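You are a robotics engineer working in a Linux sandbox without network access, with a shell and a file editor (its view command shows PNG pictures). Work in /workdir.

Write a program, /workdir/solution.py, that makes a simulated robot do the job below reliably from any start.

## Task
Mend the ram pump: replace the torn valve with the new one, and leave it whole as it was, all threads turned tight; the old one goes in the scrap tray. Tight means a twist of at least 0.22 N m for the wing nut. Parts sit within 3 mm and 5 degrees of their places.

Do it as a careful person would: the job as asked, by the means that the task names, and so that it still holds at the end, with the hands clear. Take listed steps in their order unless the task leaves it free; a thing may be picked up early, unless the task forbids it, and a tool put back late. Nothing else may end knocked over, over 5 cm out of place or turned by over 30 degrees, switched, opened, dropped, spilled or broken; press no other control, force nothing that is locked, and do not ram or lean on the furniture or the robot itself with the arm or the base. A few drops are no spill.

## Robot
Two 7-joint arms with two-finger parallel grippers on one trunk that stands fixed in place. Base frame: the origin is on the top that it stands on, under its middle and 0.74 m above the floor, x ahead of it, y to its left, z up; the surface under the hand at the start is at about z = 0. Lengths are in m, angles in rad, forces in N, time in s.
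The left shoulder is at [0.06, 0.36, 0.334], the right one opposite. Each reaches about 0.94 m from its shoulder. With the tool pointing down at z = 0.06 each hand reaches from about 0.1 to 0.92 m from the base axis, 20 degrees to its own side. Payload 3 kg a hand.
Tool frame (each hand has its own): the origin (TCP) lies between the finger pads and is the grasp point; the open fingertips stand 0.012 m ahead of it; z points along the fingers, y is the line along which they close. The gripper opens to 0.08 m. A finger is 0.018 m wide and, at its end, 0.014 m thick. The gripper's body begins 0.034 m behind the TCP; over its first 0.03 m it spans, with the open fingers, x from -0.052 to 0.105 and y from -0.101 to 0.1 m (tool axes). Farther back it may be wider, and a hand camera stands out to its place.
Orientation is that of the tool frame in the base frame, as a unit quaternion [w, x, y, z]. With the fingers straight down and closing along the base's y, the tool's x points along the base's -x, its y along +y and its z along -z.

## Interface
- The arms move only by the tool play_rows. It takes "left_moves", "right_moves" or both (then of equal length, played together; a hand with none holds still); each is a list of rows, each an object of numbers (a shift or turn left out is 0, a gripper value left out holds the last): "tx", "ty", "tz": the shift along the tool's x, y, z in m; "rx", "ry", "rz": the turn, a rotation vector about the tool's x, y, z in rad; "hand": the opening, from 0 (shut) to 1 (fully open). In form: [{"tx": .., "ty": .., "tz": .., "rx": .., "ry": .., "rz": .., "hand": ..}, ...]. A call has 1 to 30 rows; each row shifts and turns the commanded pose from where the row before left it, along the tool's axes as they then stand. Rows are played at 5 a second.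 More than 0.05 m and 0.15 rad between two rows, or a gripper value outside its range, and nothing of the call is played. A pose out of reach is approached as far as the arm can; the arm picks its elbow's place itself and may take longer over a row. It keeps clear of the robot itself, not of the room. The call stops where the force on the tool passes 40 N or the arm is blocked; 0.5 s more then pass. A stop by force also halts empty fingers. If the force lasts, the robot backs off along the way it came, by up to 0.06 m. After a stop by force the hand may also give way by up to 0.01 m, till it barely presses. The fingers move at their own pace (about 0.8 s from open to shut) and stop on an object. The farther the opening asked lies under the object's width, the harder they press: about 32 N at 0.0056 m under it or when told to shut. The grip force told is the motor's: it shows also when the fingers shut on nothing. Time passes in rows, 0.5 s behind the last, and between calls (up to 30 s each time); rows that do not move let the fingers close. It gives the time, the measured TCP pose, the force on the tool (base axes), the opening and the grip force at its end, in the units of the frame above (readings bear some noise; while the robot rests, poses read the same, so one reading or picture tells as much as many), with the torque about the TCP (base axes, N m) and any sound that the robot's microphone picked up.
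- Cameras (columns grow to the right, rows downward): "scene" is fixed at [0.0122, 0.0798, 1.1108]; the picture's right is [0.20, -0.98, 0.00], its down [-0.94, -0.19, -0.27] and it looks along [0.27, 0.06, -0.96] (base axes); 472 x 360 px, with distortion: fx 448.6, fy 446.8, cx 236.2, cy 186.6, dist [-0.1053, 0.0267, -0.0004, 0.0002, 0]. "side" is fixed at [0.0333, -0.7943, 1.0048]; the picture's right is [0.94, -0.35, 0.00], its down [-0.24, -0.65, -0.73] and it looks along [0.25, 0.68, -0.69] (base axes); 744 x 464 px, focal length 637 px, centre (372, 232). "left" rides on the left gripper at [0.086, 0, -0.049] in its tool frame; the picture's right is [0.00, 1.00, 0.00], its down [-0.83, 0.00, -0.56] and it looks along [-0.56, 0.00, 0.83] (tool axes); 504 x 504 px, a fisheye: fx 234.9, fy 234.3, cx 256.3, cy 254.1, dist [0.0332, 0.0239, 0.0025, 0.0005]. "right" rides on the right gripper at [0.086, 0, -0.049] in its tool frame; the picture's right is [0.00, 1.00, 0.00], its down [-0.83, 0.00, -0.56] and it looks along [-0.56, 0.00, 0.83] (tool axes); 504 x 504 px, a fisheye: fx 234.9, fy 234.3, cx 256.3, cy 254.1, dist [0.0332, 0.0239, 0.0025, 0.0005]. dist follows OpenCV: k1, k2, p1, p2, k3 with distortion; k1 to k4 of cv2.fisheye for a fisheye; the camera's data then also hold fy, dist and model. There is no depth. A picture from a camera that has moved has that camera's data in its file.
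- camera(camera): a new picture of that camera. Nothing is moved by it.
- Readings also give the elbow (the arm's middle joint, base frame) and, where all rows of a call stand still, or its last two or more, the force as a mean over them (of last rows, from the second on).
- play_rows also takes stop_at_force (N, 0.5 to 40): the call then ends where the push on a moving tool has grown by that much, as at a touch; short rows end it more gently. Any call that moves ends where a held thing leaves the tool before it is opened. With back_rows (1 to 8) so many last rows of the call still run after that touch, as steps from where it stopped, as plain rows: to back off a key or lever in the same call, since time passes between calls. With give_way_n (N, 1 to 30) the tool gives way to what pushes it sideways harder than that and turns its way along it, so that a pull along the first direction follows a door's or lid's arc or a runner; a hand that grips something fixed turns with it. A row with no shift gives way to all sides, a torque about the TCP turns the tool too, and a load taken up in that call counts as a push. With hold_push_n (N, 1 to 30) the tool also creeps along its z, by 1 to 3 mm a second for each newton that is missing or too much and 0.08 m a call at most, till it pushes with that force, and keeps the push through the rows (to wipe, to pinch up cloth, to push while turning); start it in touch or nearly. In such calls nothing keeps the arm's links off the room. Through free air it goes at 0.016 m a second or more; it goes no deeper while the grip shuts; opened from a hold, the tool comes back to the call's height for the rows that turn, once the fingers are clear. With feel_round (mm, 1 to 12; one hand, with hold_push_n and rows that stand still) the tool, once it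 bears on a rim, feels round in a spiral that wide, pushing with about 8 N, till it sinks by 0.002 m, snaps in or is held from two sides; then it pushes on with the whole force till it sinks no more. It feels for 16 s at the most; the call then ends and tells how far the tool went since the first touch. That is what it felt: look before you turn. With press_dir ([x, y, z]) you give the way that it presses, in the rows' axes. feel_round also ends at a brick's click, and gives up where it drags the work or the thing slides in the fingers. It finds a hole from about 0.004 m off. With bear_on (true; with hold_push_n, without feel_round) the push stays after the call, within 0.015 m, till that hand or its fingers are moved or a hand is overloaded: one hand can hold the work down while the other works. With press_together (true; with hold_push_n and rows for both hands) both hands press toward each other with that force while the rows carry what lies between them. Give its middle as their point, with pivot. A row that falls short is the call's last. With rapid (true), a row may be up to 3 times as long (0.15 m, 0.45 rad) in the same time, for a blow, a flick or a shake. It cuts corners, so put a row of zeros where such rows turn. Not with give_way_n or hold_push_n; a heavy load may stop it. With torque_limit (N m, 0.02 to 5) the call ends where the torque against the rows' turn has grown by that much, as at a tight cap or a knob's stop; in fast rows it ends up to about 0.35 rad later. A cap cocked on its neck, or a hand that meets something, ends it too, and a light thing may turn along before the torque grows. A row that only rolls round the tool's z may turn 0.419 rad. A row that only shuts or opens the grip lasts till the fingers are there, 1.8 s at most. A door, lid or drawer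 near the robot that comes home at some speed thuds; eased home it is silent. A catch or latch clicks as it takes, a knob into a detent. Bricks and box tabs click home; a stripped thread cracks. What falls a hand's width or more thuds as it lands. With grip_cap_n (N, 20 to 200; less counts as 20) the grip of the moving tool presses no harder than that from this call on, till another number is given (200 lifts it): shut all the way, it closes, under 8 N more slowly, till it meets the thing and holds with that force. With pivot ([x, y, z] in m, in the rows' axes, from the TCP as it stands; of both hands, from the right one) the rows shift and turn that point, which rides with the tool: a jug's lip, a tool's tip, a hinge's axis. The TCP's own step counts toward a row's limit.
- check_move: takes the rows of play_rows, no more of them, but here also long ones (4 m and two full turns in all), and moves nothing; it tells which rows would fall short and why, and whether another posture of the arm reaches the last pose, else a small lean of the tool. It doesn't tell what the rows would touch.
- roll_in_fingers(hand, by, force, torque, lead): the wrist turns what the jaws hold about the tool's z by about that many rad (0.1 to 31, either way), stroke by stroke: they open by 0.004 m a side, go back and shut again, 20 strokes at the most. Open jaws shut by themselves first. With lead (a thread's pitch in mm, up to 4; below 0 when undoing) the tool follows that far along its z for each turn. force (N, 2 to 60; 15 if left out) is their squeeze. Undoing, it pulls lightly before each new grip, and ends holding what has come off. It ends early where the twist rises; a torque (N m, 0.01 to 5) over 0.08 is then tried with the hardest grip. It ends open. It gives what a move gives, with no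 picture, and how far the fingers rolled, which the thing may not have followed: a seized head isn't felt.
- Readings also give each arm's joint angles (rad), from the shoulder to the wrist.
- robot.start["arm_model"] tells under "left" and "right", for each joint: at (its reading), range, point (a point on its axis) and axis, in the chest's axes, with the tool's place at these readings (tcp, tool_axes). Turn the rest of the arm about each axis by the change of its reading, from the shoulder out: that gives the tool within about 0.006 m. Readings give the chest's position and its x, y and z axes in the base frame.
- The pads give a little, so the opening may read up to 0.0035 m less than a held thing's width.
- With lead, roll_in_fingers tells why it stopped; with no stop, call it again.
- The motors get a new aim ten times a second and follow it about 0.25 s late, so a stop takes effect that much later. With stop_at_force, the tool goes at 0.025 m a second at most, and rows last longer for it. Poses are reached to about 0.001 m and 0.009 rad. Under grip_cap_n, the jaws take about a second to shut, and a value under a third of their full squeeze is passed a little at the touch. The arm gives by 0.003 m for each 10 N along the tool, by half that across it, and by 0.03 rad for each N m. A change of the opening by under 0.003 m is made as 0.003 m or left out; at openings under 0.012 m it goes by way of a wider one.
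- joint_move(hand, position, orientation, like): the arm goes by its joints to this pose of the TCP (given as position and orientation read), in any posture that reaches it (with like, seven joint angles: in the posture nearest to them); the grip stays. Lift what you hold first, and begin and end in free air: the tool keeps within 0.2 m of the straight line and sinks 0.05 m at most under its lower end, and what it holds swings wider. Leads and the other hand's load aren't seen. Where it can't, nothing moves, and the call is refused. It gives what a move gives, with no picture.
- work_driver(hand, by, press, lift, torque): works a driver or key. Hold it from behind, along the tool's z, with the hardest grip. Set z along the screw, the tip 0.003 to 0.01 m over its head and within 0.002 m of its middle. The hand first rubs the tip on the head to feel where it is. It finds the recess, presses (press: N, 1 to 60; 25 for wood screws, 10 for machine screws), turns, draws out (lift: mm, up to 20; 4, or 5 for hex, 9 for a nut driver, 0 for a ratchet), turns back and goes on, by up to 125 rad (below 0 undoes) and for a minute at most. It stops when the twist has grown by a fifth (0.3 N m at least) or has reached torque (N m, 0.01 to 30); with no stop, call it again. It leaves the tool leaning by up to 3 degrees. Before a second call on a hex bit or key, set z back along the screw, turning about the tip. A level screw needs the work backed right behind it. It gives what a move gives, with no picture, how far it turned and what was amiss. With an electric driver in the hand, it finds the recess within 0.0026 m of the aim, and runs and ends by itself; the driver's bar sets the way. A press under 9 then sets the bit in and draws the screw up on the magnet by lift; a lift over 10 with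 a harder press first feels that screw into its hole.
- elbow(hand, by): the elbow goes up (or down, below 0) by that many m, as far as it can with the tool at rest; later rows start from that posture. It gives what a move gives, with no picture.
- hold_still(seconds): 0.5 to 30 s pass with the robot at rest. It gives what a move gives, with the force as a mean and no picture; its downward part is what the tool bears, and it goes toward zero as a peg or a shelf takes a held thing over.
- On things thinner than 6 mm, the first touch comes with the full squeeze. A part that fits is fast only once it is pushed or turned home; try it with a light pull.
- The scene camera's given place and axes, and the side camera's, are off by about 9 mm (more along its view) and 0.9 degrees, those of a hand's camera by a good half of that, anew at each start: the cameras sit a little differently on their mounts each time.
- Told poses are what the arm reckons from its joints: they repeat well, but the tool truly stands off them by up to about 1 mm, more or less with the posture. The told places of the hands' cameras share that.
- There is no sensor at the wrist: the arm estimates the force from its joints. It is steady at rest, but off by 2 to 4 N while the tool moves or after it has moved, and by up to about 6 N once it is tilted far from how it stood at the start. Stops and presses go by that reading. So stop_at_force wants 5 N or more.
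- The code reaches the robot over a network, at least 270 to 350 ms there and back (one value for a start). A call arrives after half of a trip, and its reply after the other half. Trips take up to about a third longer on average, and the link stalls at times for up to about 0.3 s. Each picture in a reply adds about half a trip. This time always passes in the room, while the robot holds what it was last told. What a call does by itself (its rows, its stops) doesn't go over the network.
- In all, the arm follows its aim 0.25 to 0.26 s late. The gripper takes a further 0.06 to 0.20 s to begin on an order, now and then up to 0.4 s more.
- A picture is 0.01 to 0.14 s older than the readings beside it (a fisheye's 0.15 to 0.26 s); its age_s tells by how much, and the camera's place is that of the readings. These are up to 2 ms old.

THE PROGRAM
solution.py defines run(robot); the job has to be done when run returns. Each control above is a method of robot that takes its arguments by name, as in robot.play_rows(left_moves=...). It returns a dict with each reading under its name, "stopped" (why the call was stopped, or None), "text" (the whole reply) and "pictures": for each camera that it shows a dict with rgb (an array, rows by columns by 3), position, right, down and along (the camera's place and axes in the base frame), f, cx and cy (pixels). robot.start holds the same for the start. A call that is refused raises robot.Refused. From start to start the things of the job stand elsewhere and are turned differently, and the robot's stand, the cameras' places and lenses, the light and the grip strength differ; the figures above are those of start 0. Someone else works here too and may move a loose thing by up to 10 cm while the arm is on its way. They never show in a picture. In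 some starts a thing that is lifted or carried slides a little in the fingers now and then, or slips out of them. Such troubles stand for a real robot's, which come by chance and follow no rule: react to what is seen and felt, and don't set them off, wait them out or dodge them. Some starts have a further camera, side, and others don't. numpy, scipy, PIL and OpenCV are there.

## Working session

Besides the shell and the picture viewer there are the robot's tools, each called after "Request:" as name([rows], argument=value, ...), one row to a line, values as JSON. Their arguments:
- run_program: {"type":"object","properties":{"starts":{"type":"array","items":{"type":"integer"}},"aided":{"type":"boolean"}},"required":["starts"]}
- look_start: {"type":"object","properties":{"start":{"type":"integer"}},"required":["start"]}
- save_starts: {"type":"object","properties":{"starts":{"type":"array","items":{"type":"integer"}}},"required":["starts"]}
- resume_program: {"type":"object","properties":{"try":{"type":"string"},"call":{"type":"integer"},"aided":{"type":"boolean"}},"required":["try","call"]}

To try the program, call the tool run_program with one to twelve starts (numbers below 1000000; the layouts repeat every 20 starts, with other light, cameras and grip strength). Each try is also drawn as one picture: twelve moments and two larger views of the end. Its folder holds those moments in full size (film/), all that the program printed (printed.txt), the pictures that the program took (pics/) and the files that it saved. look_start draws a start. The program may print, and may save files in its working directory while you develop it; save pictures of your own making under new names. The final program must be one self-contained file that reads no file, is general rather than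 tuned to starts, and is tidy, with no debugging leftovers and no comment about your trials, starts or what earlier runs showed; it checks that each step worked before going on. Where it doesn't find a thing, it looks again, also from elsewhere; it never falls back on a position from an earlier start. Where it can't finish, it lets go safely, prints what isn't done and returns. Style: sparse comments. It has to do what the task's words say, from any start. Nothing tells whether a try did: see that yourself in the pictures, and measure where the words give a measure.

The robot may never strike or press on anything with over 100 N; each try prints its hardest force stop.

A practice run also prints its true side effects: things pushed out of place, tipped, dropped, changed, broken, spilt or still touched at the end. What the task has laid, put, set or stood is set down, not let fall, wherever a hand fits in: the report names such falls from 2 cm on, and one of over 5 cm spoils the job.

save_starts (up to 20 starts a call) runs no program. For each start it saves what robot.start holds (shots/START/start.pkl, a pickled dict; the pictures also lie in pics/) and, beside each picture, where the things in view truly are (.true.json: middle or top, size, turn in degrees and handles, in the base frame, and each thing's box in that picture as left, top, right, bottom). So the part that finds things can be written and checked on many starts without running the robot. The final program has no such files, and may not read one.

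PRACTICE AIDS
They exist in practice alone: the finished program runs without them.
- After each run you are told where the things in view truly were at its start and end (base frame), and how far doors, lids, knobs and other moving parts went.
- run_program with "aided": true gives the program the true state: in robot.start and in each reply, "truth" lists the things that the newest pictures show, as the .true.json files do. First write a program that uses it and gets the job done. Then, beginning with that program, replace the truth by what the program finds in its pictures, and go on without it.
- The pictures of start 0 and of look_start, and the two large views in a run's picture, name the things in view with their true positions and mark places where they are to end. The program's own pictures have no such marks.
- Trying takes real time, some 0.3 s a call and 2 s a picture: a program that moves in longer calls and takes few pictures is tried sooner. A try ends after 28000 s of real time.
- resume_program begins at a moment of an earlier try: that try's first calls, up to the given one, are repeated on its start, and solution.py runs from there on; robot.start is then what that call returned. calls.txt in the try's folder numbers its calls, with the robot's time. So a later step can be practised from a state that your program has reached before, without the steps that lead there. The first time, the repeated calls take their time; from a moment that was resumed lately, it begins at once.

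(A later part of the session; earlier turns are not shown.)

```bash
cd /workdir && cat src/d_arm.py src/e_bench.py
```

```text
# ---------------------------------------------------------------- the arm

FULL_OPENING = 0.08
NEUTRAL = dict(position=[0.38, -0.15, 0.46], orientation=[0, 0, 1, 0], like=[0.6, -0.4, 0, 2.1, 0, 1.4, 0.6])


class Arm:
    def __init__(self, robot, side):
        self.robot, self.side, self.state = robot, side, robot.start
        chest = frame(self.state['chest position'], np.array(self.state['chest axes']).T)
        self.shoulder = apply(chest, self.state['arm_model'][side]['point'][1])
        self.mount = MOUNT.copy()
        self.levers, self.offsets = np.eye(3, 7, 3), []

    def read(self, name):
        return np.array(self.state[f'{self.side}_{name}'])

    @property
    def pose(self):
        offset = np.median(self.offsets[-9:], axis=0) if self.offsets else 0
        turn = Rotation.from_quat(np.roll(self.read('orientation'), -1))
        return frame(self.read('position') + offset, turn.as_matrix())

    @property
    def width(self):
        return float(self.read('width'))

    def easy_yaw(self, p):
        """The yaw at which the last joint is in the middle of its range."""
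        return np.arctan2(p[1] - self.shoulder[1], p[0] - self.shoulder[0]) + 45 * DEG

    def split(self, T):
        """A pose as position, lean and unwrapped yaw."""
        lean, middle = swing(-UP, T[:3, 2]), self.easy_yaw(T[:3, 3])
        return np.r_[T[:3, 3], lean, middle + wrap(heading(frame(turn=-lean) @ T @ DOWN) - middle)]

    @staticmethod
    def join(x):
        return frame(x[:3], x[3:6]) @ spin(x[6]) @ DOWN

    def path(self, start, goals, step=0.04, turn=0.14):
        poses = [start]
        for goal in goals:
            a, b = self.split(poses[-1]), self.split(goal)
            n = int(max(norm((b - a)[:3]) / step, (norm((b - a)[3:6]) + abs(b[6] - a[6])) / turn)) + 1
            poses += map(self.join, np.linspace(a, b, n + 1)[1:])
        return poses

    @staticmethod
    def rows(poses):
        steps = [inv(a) @ b for a, b in zip(poses, poses[1:])]
        return [dict(zip(('tx', 'ty', 'tz', 'rx', 'ry', 'rz'), map(float, np.r_[d[:3, 3], rotvec(d)]))) for d in steps]

    def play(self, rows, **options):
        """Returns why the rows were stopped, or None."""
        for k in range(0, len(rows), 30):
            try:
                self.state = self.robot.play_rows(**{f'{self.side}_moves': rows[k:k + 30]}, **options)
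            except self.robot.Refused as refusal:
                raise Trouble(f'a move was refused: {refusal}') from refusal
            if self.state['stopped']:
                return self.state['stopped']
        return None

    def must(self, rows, **options):
        stopped = self.play(rows, **options)
        if stopped:
            raise Trouble(f'a move was stopped: {stopped}')

    def reaches(self, *goals):
        rows = self.rows(self.path(self.pose, goals[:-3:1 + len(goals) // 22] + goals[-3:], 0.4, 1))
        return f'{self.side} hand would fall short' not in self.robot.check_move(**{f'{self.side}_moves': rows[:30]})

    def miss(self, goal):
        return gap(self.pose, goal)

    def move(self, *goals, step=0.04, within=3 * MM):
        poses = self.path(self.pose, goals, step)
        for stretch in (poses[k:k + 31] for k in range(0, len(poses) - 1, 30)):
            self.must(self.rows(stretch))
            if self.miss(stretch[-1]) > 0.015:
                raise Trouble('the arm fell short of its way')
        for _ in range(3):
            if self.miss(goals[-1]) < within:
                break
            self.must(self.rows(self.path(self.pose, goals[-1:], step)))
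        if self.miss(goals[-1]) > 5 * MM:
            raise Trouble('a pose was not reached')

    def touch(self, goal, force=6, step=4 * MM):
        """Goes toward the goal until it meets something; tells whether it did."""
        return bool(self.play(self.rows(self.path(self.pose, [goal], step)), stop_at_force=force))

    def rise(self, height, step=0.01):
        self.move(shifted(self.pose, height * UP), step=step)

    def back_off(self, distance):
        self.move(self.pose @ frame((0, 0, -distance)), step=0.02)

    @property
    def wound_up(self):
        """The shoulder's first and third joints can drift against each other toward their ends."""
        first, _, third = self.read('joint angles')[:3]
        return abs(first) > 2.0 or abs(third) > 1.2

    @property
    def flipped(self):
        """A wrist that has swung round its straight position cannot bend far enough to rise."""
        fifth, sixth = self.read('joint angles')[4:6]
        return abs(fifth) > 2.0 and sixth < 0

    def go_neutral(self):
        with contextlib.suppress(self.robot.Refused):
            self.state = self.robot.joint_move(hand=self.side, **NEUTRAL)

    def grip(self, opening):
        rows = [dict(hand=float(min(opening / FULL_OPENING, 1)))]
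        if self.play(rows):
            self.play(rows)

    def outline(self, T, opening):
        return apply(T, finger_points(opening)), apply(T, PALM), wrist_points(T, self.shoulder)

    def look(self):
        """The camera's told place is steadier than the hand's, so the hand's pose is reckoned from it."""
        self.must([{}])
        picture = self.robot.camera(camera=self.side)['pictures'][self.side]
        place, axes = np.array(picture['position']), np.array([picture[k] for k in ('right', 'down', 'along')]).T
        turn = Rotation.from_matrix(axes @ MOUNT[:3, :3].T).as_matrix()
        self.levers = np.vstack([self.levers, np.c_[turn, np.eye(3), place - self.read('position')]])
        lever = np.linalg.lstsq(self.levers[:, :6], self.levers[:, 6], rcond=None)[0][:3]
        tool = frame(place - turn @ lever, turn)
        self.offsets.append(tool[:3, 3] - self.read('position'))
        return View(picture, tool, self.width, self.mount)


WRIST = 0.052
BALL = ((1, 0.35), (0.94, 0.56), (0.83, 0.8), (0.6, 1))  # radii and depths of discs that cover a ball
PALM = np.vstack([box(np.linspace(-22, 22, 6), np.linspace(-101, 101, 24), [-34]),
                  box((-32, 32), np.linspace(-101, 101, 24), (-55, -75, -100)),
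                  box(np.linspace(30, 106, 10), np.linspace(-18, 18, 5), (-34, -75)),
                  box((-52, -42), np.linspace(-18, 18, 5), (-50, -70, -90))]
                 + [ring(48, z) for z in (-110, -135, -160, -190)]) * MM


def finger_points(opening):
    a = opening / MM / 2
    return np.vstack([box(xs, [s * (a + y) for s in (1, -1) for y in ys], zs) for xs, ys, zs in
                      (((-9, 0, 9), (0, 7, 14), (12, 3, -6)), ((-11, 0, 11), (10, 19, 27), [-20]))]) * MM


def wrist_points(T, shoulder):
    """The middles of balls that cover the wrist, for elbows that lie roughly over the line to the shoulder."""
    along = T[:3, 2]
    top = T[:3, 3] - 0.207 * along
    angles = np.arctan2(*(shoulder - top)[1::-1]) + np.array([-25, 0, 25]) * DEG
    forearm = np.c_[np.cos(angles), np.sin(angles), np.zeros(3)]
    out = forearm - np.outer(forearm @ along, along)
    out /= norm(out, axis=1, keepdims=True)
    across = np.cross(along, out)
    return top + np.vstack([0.088 * out + s * across for s in np.linspace(-0.005, 0.073, 4)]
                           + [0.044 * out, 0.088 * out + 0.07 * (forearm + across + UP)])


# ---------------------------------------------------------------- maps of the bench

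CELL = 0.003
SPARE = 0.015  # by about so much a map errs on the safe side
CELLS = box(np.arange(280) * CELL, np.arange(-190, 200) * CELL, [0]).reshape(280, 390, 3)
NODES = CELLS[::5, ::5].reshape(-1, 3)
LINKS = cKDTree(NODES).query_pairs(12 * CELL, output_type='ndarray').T


def cell(P):
    index = np.clip(np.rint((P - CELLS[0, 0])[..., :2] / CELL), 0, np.array(CELLS.shape[:2]) - 1).astype(int)
    return index[..., 0], index[..., 1]


def distance(mask):
    return ndimage.distance_transform_edt(~mask) * CELL


def footprint(points):
    mask = np.zeros(CELLS.shape[:2], np.uint8)
    cv2.fillConvexPoly(mask, cv2.convexHull(np.stack(cell(points)[::-1], 1).astype(np.int32)), 1)
    return mask > 0


def boxed(mask):
    """A rectangle round the cells, square to their longest edge that faces the robot."""
    P = CELLS[mask]
    hull = ConvexHull(P[:, :2])
    ends, normals = P[hull.simplices], hull.equations[:, :2]
    T = spin(np.arctan2(*normals[(apart(ends[:, 0], ends[:, 1]) * normals[:, 0]).argmin(), ::-1]))
    Q = apply(inv(T), P)
    return footprint(apply(T, box(*zip(Q.min(0) - SPARE, Q.max(0) + SPARE))))


def disc(radius):
    return cv2.getStructuringElement(cv2.MORPH_ELLIPSE, (2 * round(radius / CELL) + 1,) * 2)


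def relief(solids, T):
    return np.max([footprint(P) * P[:, 2].max() for P in (apply(T, corners * MM) for corners in solids)], axis=0)


def carve(views, screens):
    """How high each cell may be filled: up to the first place through which bare wood shows. Low views count less."""
    P = CELLS[::2, ::2, None] + np.arange(0.006, 0.28, 0.012)[:, None] * UP
    doubt = np.ones(P.shape[:3])
    for view in views:
        labels = ndimage.label(cv2.erode(view.tints['wood'], np.ones((7, 7))))[0]
        wide = (labels > 0) & (np.bincount(labels.ravel())[labels] > 1000)
        wood = cv2.dilate(wide.astype(np.float32), np.ones((5, 5))) * view.clear(screens)
        left = doubt > 0
        doubt[left] -= (sample(wood, view.project(P[left])) > 0.5) * view.tool[2, 3] / 0.37
    heights = ndimage.grey_closing(ndimage.grey_opening(np.cumprod(doubt > 0, 2).sum(2) * 0.012, 3), 5)
    return np.kron(heights, np.ones((2, 2)))


def patches(votes, radius):
    """The middles of the patches of about this radius, the clearest first."""
    near, far = (ndimage.gaussian_filter(votes ** 2, k * radius / CELL) for k in (0.55, 1.3))
    score = near - far
    peaks = (score == ndimage.maximum_filter(score, int(2 * radius / CELL))) & (score > 0.02)
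    return CELLS[peaks][np.argsort(-score[peaks])]


class Room:
    """The free space over a map of heights, for an arm with this shoulder."""

    def __init__(self, heights, shoulder):
        self.heights, self.tops = heights.astype(np.float32), {}
        self.wrists = NODES + (shoulder - NODES) * 0.088 / (apart(NODES, shoulder)[:, None] + MM)

    def lack(self, P, margin):
        """How far the points must rise to be above everything within this margin of them."""
        n = round(margin / CELL)
        if n not in self.tops:
            self.tops[n] = cv2.dilate(self.heights, disc(margin))
        return (self.tops[n][cell(P)] - P[..., 2]).max()

    def hand_lack(self, outline, margin):
        fingers, palm, wrist = outline
        return max(self.lack(fingers, margin / 2), self.lack(palm, margin) + margin / 2,
                   *(self.lack(wrist, radius * (WRIST + margin)) + depth * (WRIST + margin) for radius, depth in BALL))

    def ways(self, start, avoid):
        """For each node the cost of a way to it over places that the hand can get at, and the node before it."""
        low, middling, tall = (self.heights > height for height in (0.006, 0.05, 0.14))
        toll = 1 + 200 * (1 - distance(tall)[cell(NODES)] / 0.075).clip(0) ** 2
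        for weight, mask, reach, P in ((15, low, 0.03, NODES), (20, middling, 0.05, NODES), (80, tall, 0.08, NODES),
                                       (100, tall, 0.06, self.wrists), (100, avoid, 0.01, NODES)):
            toll += weight * ndimage.gaussian_filter(1.0 * mask, reach / CELL)[cell(P)]
        a, b = LINKS
        graph = csr_matrix((apart(NODES[a], NODES[b]) * (toll[a] + toll[b]) / 2, (a, b)), (len(NODES),) * 2)
        return dijkstra(graph, False, apart(NODES, start).argmin(), True)

    def way(self, start, goal, avoid):
        before, nodes = self.ways(goal, avoid)[1], [apart(NODES, start).argmin()]
        while before[nodes[-1]] >= 0:
            nodes.append(before[nodes[-1]])
        spots = NODES[nodes]
        return spots + np.linspace(start - spots[0], goal - spots[-1], len(spots))
```

```bash
cd /workdir && cat src/f_parts.py src/g_bench.py
```

```text
# ---------------------------------------------------------------- the loose things

Grip = namedtuple('Grip', 'height span opening')
Option = namedtuple('Option', 'pose grip drawback stroke', defaults=[None])
SURE = 0.42
LOST, HELD, ASTRAY, PARKED, PERCHED, SEATED = 'lost', 'held', 'astray', 'parked', 'perched', 'seated'


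def stroke(option):
    """The hand's further way from an option's pose: straight back, unless the option has its own."""
    return -0.1 * option.pose[:3, 2] if option.stroke is None else option.stroke


class Part:
    """In mm: patch, the height and radius of its tint; grips, standing and lying; slides, other places for the fingers;
    lead, how far it slides onto its place. In degrees: rests, the pitch and roll at which it may lie; topple, the tilt
    from which it still falls on its foot; across, the hand's yaw to it, None if it is round."""

    def __init__(self, name, shape, tint, patch, grips=(), slides=(), lead=0, rests=(), topple=180,
                 across=None, soft=False):
        self.name, self.shape, self.tint, self.across, self.soft = name, shape, tint, across, soft
        self.patch, self.lead, self.slides = np.array(patch) * MM, lead * MM, np.array([(0, 0, 0), *slides]) * MM
        self.rests, self.topple = np.array(rests) * DEG, topple * DEG
        self.grips = [Grip(*np.array(grip) * MM) for grip in grips[:1] + grips[-1:]]
        self.radius = norm(shape.points[:, :2], axis=1).max()
        self.small = self.radius < 0.03
        self.sure = 0.5 if across == 0 else SURE  # straight edges match by chance more readily
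        self.pose = self.home = self.grip = self.held = self.last_hold = self.last_place = None
        self.state, self.straight, self.tried = LOST, False, []
        self.mishaps = self.misses = self.fittings = self.tries = 0

    @property
    def on_pump(self):
        return self.state in (PERCHED, SEATED)

    def points(self, T=None):
        return apply(self.pose if T is None else T, self.shape.points)

    def resting(self, p):
        """Every way in which it may stand or lie on the place p."""
        poses = []
        for pitch, roll in [(0, 0), *self.rests]:
            T = frame(turn=(0, pitch, 0)) @ spin(roll)
            T = shifted(T, -foot(self.points(T))) if pitch else T
            period = 360 if abs(np.sin(pitch)) > 0.01 else 1 if self.across is None else 180
            poses += [frame(p, yaw * DEG * UP) @ T for yaw in range(0, period, 15 if self.small else 6)]
        return poses

    def lose(self, place=None):
        self.state, self.pose, self.held, self.last_place = LOST, None, None, place


def wing_nut():
    return Part('wing nut', NUT, 'brass', (10, 18), [(15, 39.4, 56)], lead=3, topple=35, across=90,
                rests=[(91, 90), (91, 72), (91, 108), (124, 90), (52, 37), (52, 143), (180, 0)])


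def valve(name, tint, soft):
    return Part(name, VALVE, tint, (6, 24), [(19.5, 15.2, 36), (2, 36, 54)], lead=25, topple=55,
                rests=[(120, 0), (180, 0)], soft=soft)


# ---------------------------------------------------------------- finding things and getting about

SURVEY = (((0.32, -0.22, 0.42), 0), ((0.28, 0.08, 0.42), 0), ((0.40, 0.12, 0.42), 170), ((0.42, -0.20, 0.42), 170))
SURVEY_SHIFTS = ((0, 0, 0), (0.08, 0.05, 0.02), (0.03, -0.08, -0.03))
PUMP_VIEWS = ((0.38, 75, 0.08), (0.27, 75, 0.04), (0.27, -15, 0.02), (0.27, -105, 0.06), (0.38, -105, 0.08))
REST, MIDDLE = (0.36, 0.60, 0.50), (0.26, -0.04)
BENCH_BEHIND_PUMP, TALL = 0.43, 0.285
TRUNK_FRONT, TRUNK = 0.07, 0.14  # higher up, the arm itself keeps clear of the trunk
MARGINS = np.array([24, 18, 12, 6, 3]) * MM


class Bench:
    def __init__(self, robot):
        self.arm, self.idle = Arm(robot, 'right'), Arm(robot, 'left')
        self.nuts = [wing_nut(), wing_nut()]
        self.yoke = Part('yoke', YOKE, 'grey', (8, 40), [(13.5, 30, 50)], [(x, 0, 0) for x in (-56, -30, 30, 56)],
                         lead=21, across=0)
        self.dome = Part('air dome', DOME, 'red', (30, 50), [(92.5, 57.6, 80), (89, 57.6, 80)],
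                         [(0, 0, -25), (0, 0, -55)], lead=6, rests=[(94, 0)], topple=20)
        self.torn, self.fresh = valve('torn valve', 'grey', False), valve('new valve', 'red', True)
        self.tray = Part('scrap tray', TRAY, 'grey', (20, 60), across=0)
        self.parts = [self.torn, self.fresh, self.dome, self.yoke, *self.nuts]
        self.pump = self.fixed = self.first_views = None
        self.table, self.stocked = 0.0, False
        self.too_near = (apart(CELLS, self.arm.shoulder) < 0.3) | (apart(CELLS, self.idle.shoulder) < 0.25)
        self.chance = np.random.default_rng(0)

    @property
    def load(self):
        return next((part for part in self.parts if part.state == HELD), None)

    @property
    def back(self):
        return self.pump[0, 3] + BENCH_BEHIND_PUMP

    def known(self, but=None):
        return [part for part in self.parts if part is not but and part.state not in (LOST, HELD)]

    def screens(self, but=None):
        return [(CASTING, self.pump)] + [(part.shape, part.pose) for part in self.known(but)]

    def off_pump(self, P):
        """The distance from the pump's base plate."""
        return norm(np.maximum(abs(apply(inv(self.pump), P)[..., :2]) - PLATE.max(0)[:2] * MM, 0), axis=-1)

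    def climb(self, height):
        """Takes the hand up to this height: on the spot if it can, else over the middle of the bench."""
        arm = self.arm
        above = shifted(arm.pose, max(height - arm.pose[2, 3], 0) * UP)
        if arm.reaches(above) or self.fixed is None:
            arm.move(above)
        else:
            self.travel(frame((*MIDDLE, height), above[:3, :3]))

    def unwind(self):
        if self.arm.wound_up or self.arm.flipped:
            with contextlib.suppress(Trouble):
                self.climb(NEUTRAL['position'][2])
            if self.arm.pose[2, 3] > 0.4 or self.arm.flipped:
                self.arm.go_neutral()

    def survey(self, shift):
        self.unwind()
        self.climb(0.36)
        views = []
        for p, yaw in SURVEY:
            self.arm.move(tool_at(np.add(p, shift), yaw * DEG))
            views.append(self.arm.look())
        return views

    def circle(self, p, height):
        """Views of a place from four sides, from this height or as near as there is room."""
        arm, room, views = self.arm, self.room(), []
        self.unwind()
        p = p + (p - arm.shoulder) * max(0.31 / apart(p, arm.shoulder) - 1, 0)
        p[0] = np.clip(p[0], 0.18, self.back - 0.14)
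        side = 1 if arm.split(arm.pose)[6] > arm.easy_yaw(arm.pose[:3, 3]) else -1
        for turn in (120, 40, -40, -120):
            T = tool_at((*p[:2], height), arm.easy_yaw(p) + side * turn * DEG)
            T[2, 3] = max(height, self.headroom(T, room))
            poses = self.route(T, room)
            if poses:
                self.follow(poses)
                views.append(arm.look())
        return views

    def find_pump(self):
        arm = self.arm
        self.idle.move(tool_at(self.idle.pose[:3, 3] + 0.03 * UP, 0), tool_at(REST, 0))
        for shift in SURVEY_SHIFTS:
            views = self.survey(shift)
            self.first_views = self.first_views or views[:]
            find_fingers(views)
            calibrate(views)
            red = share(views, 'red', CELLS[:, :, None] + np.arange(0.09, 0.175, 0.02)[:, None] * UP).mean(2)
            red = ndimage.gaussian_filter(red, 4)
            if red.max() < 0.3:
                continue
            spot = CELLS[np.unravel_index(red.argmax(), red.shape)]
            for z, yaw, opening in PUMP_VIEWS:
                arm.move(tool_at(spot + z * UP, arm.easy_yaw(spot) + yaw * DEG))
                arm.grip(opening)
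                views.append(arm.look())
            close = views[-4:-1]
            pump, _ = search(close, PUMP, [frame(spot, a * UP) for a in np.arange(0, 180, 4) * DEG], grid(2, 16, 16, 0),
                             lambda T: refine(close, PUMP, T, (4, 4, 3, 0, 0, 3)), blur=3, tries=2)
            pump = calibrate(views, calibrate(views, pump))
            if match(close, PUMP, pump)[0] > SURE:
                self.pump = max((pump, pump @ spin(np.pi)),
                                key=lambda T: match(views, CASTING, T, [(PUMP, T)], blur=1)[0])
                self.table = pump[2, 3]
                return views
        raise Stuck('the pump was not found')

    def take_stock(self):
        views = self.find_pump()
        places = [(0, SEAT_Z), (0, SEAT_Z), (0, SEAT_Z), (0, YOKE_Z), (STUD_X, NUT_Z), (-STUD_X, NUT_Z)]
        for part, (x, z) in zip(self.parts, places):
            part.home = self.pump @ frame((x * MM, 0, z * MM))
            if part is not self.fresh:
                part.pose, part.state = part.home, SEATED
        self.chart(views)
        for part in (self.fresh, self.tray):
            views = views + self.hunt(part, views)
        self.chart(views)
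        self.stocked = True

    def locate(self, part, views, p):
        """Searches round p for the part in any attitude."""
        screens = self.screens(part)
        shifts = grid(2, 18, 18, 0) if part.small else grid(3, 33, 33, 0)
        if self.off_pump(p) < part.radius:
            shifts = np.vstack([shifts, shifts + PLATE[:, 2].max() * MM * UP])

        def best(poses, shifts):
            return search(views, part.shape, poses, shifts,
                          lambda T: refine(views, part.shape, T, (3, 3, 3, 4, 4, 4), screens),
                          screens, blur=1.5 if part.small else 3, tries=6)
        T, support = best(part.resting(p), shifts)
        if part is self.yoke:
            # Its long sides match nearly as well when it lies farther along them, or propped on something.
            propped = [T @ frame(turn=(0, a * DEG, 0)) for a in range(-24, 25, 8)]
            along = (grid(2, 60, 0, 0) @ T[:3, :3].T)[:, None] + grid(4, 0, 0, 12) + 0.012 * UP
            T, support = max((T, support), best(propped, along.reshape(-1, 3)), key=lambda pair: pair[1])
        if support < part.sure:
            return None
        if tilt(T) < 6 * DEG and T[2, 3] < self.table + 2.5 * MM:
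            T = refine(views, part.shape, frame((*T[:2, 3], self.table), heading(T) * UP), (2, 2, 0, 0, 0, 2), screens)
        taken = any(other.shape is part.shape and norm((other.pose - T)[:3, 3]) < 0.012 for other in self.known(part))
        sunk = BODY.contains(part.points(inv(self.pump) @ T)).mean() > 0.08
        return None if taken or sunk else T

    def seen_on_pump(self, part):
        """Looks whether the part is on its pin, ring or studs, home or not."""
        views, screens = self.circle(part.home[:3, 3], 0.25), self.screens(part)
        poses = [part.home @ spin(a * DEG) for a in (range(0, 180, 10) if part in self.nuts else [0])]
        T, support = search(views, part.shape, poses, grid(1, 3, 3, 16) + 0.015 * UP,
                            lambda T: refine(views, part.shape, T, (1, 1, 2, 2, 2, 3), screens), screens, blur=1)
        if support > SURE:
            home = norm((T - part.home)[:3, 3]) < 1.5 * MM and tilt(T) < 3 * DEG
            part.pose, part.state = T, SEATED if home else PERCHED
        return support > SURE

    def leads(self, part, views):
        """Places where a thing may be: near where it was, where the bench has changed, where its colour shows."""
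        height, radius = part.patch
        P, screens = CELLS + height * UP, self.screens(part) + [(PUMP, self.pump)]
        within = (CELLS[..., 0] < self.back) & (CELLS[..., 1] > -0.52) & (apart(CELLS, self.arm.shoulder) < 0.88)
        within &= (self.off_pump(CELLS) > 0.02) | (part is not self.tray)
        for base in (self.arm.shoulder, self.idle.shoulder):
            within &= apart(CELLS, base - [0.06, 0, 0]) > 0.15

        def best(votes, n):
            return [p + self.table * UP for p in patches(votes * within, radius)[:n]]
        if views is None:
            place, part.last_place = part.last_place, None
            if place is not None:
                yield place
                nearby = self.circle(place, 0.18)
                yield from best(share(nearby, part.tint, P, screens) * (apart(CELLS, place) < 0.15), 2)
            views = self.survey(SURVEY_SHIFTS[0])
            self.rechart(views)
            near = np.exp(-(apart(CELLS, self.pump[:3, 3] if place is None else place) / 0.25) ** 2)
            yield from best(change(views, self.first_views, P, screens) * (self.fixed < TALL) * (1 + near) / 2, 5)
            if part.home is not None:
                yield part.home[:3, 3]
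        yield from best(share(views, part.tint, P, screens), 4)
        for shift in SURVEY_SHIFTS[1:]:
            yield from best(share(self.survey(shift), part.tint, P, screens), 4)

    def hunt(self, part, views=None):
        """Finds a thing, beginning with the given views. Returns close views of it."""
        over_pump = self.off_pump(self.arm.pose[:3, 3]) < 0.03
        if views is None and part.home is not None and over_pump and self.seen_on_pump(part):
            return []
        for p in self.leads(part, views):
            close = self.circle(p, p[2] + 0.14)
            part.pose = self.locate(part, close, p)
            if part.pose is not None:
                part.state = ASTRAY
                return close
        raise Stuck(f'the {part.name} was not found')

    def confirm(self, part, views):
        """Checks that a thing lies about where it should, and corrects its place."""
        screens = self.screens(part) + ([(self.load.shape, self.arm.pose @ self.load.held)] if self.load else [])
        T, support = search(views, part.shape, [part.pose], grid(1, 6, 6, 0),
                            lambda T: refine(views, part.shape, T, (2, 2, 0, 0, 0, 3), screens),
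                            screens, blur=1, tries=2)
        if support < part.sure:
            part.lose(foot(part.points()))
            raise Trouble(f'the {part.name} is not where it should be')
        part.pose = T

    def standing(self, views):
        """The cells of each thing that stands about besides those of the job."""
        heights = carve(views, self.screens())
        heights[(self.off_pump(CELLS) < 0.05) | (CELLS[..., 0] > self.back - 0.08) | (CELLS[..., 1] < -0.5)] = 0
        for part in (*self.known(), self.tray):
            if part.pose is not None:
                heights[distance(footprint(part.points())) < 0.018] = 0
        for base in (self.arm.shoulder, self.idle.shoulder):
            heights[apart(CELLS, base) < 0.15] = 0
        labels, count = ndimage.label(heights > 0.04)
        return [labels == k + 1 for k in range(count)]

    def chart(self, views):
        """Maps what stays put. Thin or pale tops do not show, so things count as tall, wide ones as taller still."""
        layers = [(CELLS[..., 0] > self.back) * 1.0]
        grey = share(views, 'grey', CELLS + 0.02 * UP)
        for blob in self.standing(views):
            (x, y), radius = cv2.minEnclosingCircle(CELLS[blob][:, :2].astype(np.float32))
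            shadow = x < self.pump[0, 3] and grey[blob].mean() > 0.5
            if x < TRUNK_FRONT or shadow:
                layers.append(TRUNK * footprint(CELLS[blob]) * (CELLS[..., 0] < TRUNK_FRONT))
            else:
                layers.append(TALL * boxed(blob) if radius > 0.06 else 0.19 * (apart(CELLS, (x, y, 0)) < radius))
        self.fixed = np.max(layers, axis=0)

    def rechart(self, views):
        """A falling part may have pushed a tall thing aside."""
        for blob in self.standing(views):
            if self.fixed[blob].max() == TALL:
                self.fixed[footprint(CELLS[blob])] = TALL

    def room(self, but=None, trim=0.0):
        layers = [cv2.erode(self.fixed, disc(trim)), relief(BODY.solids, self.pump)]
        layers += [relief(part.shape.solids, part.pose) for part in self.known(but)]
        if self.tray.pose is not None:
            rim = footprint(self.tray.points())
            layers.append((rim ^ ndimage.binary_erosion(rim, iterations=3)) * self.tray.points()[:, 2].max())
        heights = np.max(layers, axis=0)
        return Room(np.where(heights > 0, heights, self.table), self.arm.shoulder)

    def headroom(self, T, room):
        """The height from which on the hand, turned as in T, passes freely with its load."""
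        outline = self.arm.outline(T, self.arm.width)
        lowest = self.load.points(T @ self.load.held) if self.load else outline[0]
        return T[2, 3] + max(room.hand_lack(outline, 0.018) + 0.01, room.lack(lowest, 0.009) + 0.012,
                             self.table + 0.035 - lowest[:, 2].min())

    def open_way(self, goal, room):
        """A way over open bench; the hand does not turn over the pump or near a shoulder."""
        arm, here = self.arm, self.arm.pose
        spots = np.vstack([room.way(here[:3, 3], goal[:3, 3], self.too_near)[1:-1], goal[:3, 3]])
        a, b = arm.split(here), arm.split(goal)
        gone = np.cumsum(0.01 + (self.off_pump(spots) > 0.04) * ~self.too_near[cell(spots)])
        return [arm.join(np.r_[spot, (a + t * (b - a))[3:]]) for spot, t in zip(spots, gone / gone[-1])]

    def route(self, goal, room, *then):
        """A low way to the goal that the arm can follow, or None. A load rather takes the open way."""
        here, ways = self.arm.pose, [[goal]]
        cramped = self.too_near[cell(np.linspace(here[:3, 3], goal[:3, 3], 20))].any()
        if apart(here[:3, 3], goal[:3, 3]) > 0.08:
            ways.insert(0 if self.load or cramped else 1, self.open_way(goal, room))
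        if cramped:
            ways.append([frame((*MIDDLE, 0), T[:3, :3]) for T in (here, goal)] + [goal])
        for way in ways:
            poses = self.arm.path(here, way, 0.04)
            need = ndimage.maximum_filter1d([self.headroom(T, room) for T in poses], 3)
            need[[0, -1]] = np.maximum(need[[0, -1]], [here[2, 3], goal[2, 3]])
            z = np.minimum(np.maximum.accumulate(need), np.maximum.accumulate(need[::-1])[::-1])
            poses = [shifted(T, (h - T[2, 3]) * UP) for T, h in zip(poses, z)] + [goal]
            if self.arm.reaches(*poses, *then):
                return poses
        return None

    def follow(self, poses, within=2 * MM):
        if poses is None:
            raise Trouble('the arm finds no way')
        first, *across, last = poses
        if self.arm.miss(first) > 2 * MM:
            self.arm.move(first)
        self.arm.move(*across)
        if self.arm.miss(last) > within:
            self.arm.move(last, step=0.025, within=within)

    def travel(self, goal, within=2 * MM):
        self.follow(self.route(goal, self.room()), within)

    def strain(self, option, room, slack):
        """How tight and awkward the option is for the arm all along its stroke; None if there is no room."""
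        arm, x = self.arm, self.arm.split(option.pose)
        twist = abs(x[6] - arm.easy_yaw(x[:3]))
        steps = np.array([0, 0.15, 0.4, 0.7, 1])[:, None, None] * stroke(option)
        fingers, palm, wrist = outline = [P + steps for P in arm.outline(option.pose, option.grip.opening)]
        if twist > 150 * DEG or room.hand_lack((fingers + slack * UP, palm + slack * UP, wrist), MARGINS[-1]) > MM / 2:
            return None
        margin = next((m for m in MARGINS if room.hand_lack(outline, m) < MM / 2), None)
        margin = margin or -2 * room.hand_lack(outline, MARGINS[-1])
        spare = (norm(wrist.mean(1) - arm.shoulder, axis=1).min() - 0.24, wrist[..., 2].min() - 0.12,
                 apart(wrist, self.idle.shoulder).min() - 0.24, apart(palm, self.idle.shoulder).min() - 0.11)
        return 60 * (MARGINS[0] - margin) - 40 * np.minimum(spare, 0).sum() + norm(x[3:6]) + 0.05 * twist ** 2

    def choose(self, options, part, tries=120, accept=lambda option: True, trim=0.0, slack=0.0):
        """The best option for which there is room and which the arm reaches, or None. Mishaps shuffle the order."""
        room, trimmed, rated = self.room(part), self.room(part, trim), []
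        for option in options:
            cost = self.strain(option, trimmed, slack)
            if cost is not None:
                cost += option.drawback + sum(gap(option.pose, tried) < 0.015 for tried in part.tried)
                rated.append((cost + self.chance.uniform(0, 0.4 * part.mishaps), option))
        for _, option in sorted(rated, key=lambda entry: entry[0])[:tries]:
            if accept(option) and self.route(shifted(option.pose, stroke(option)), room, option.pose):
                return option
        return None
```

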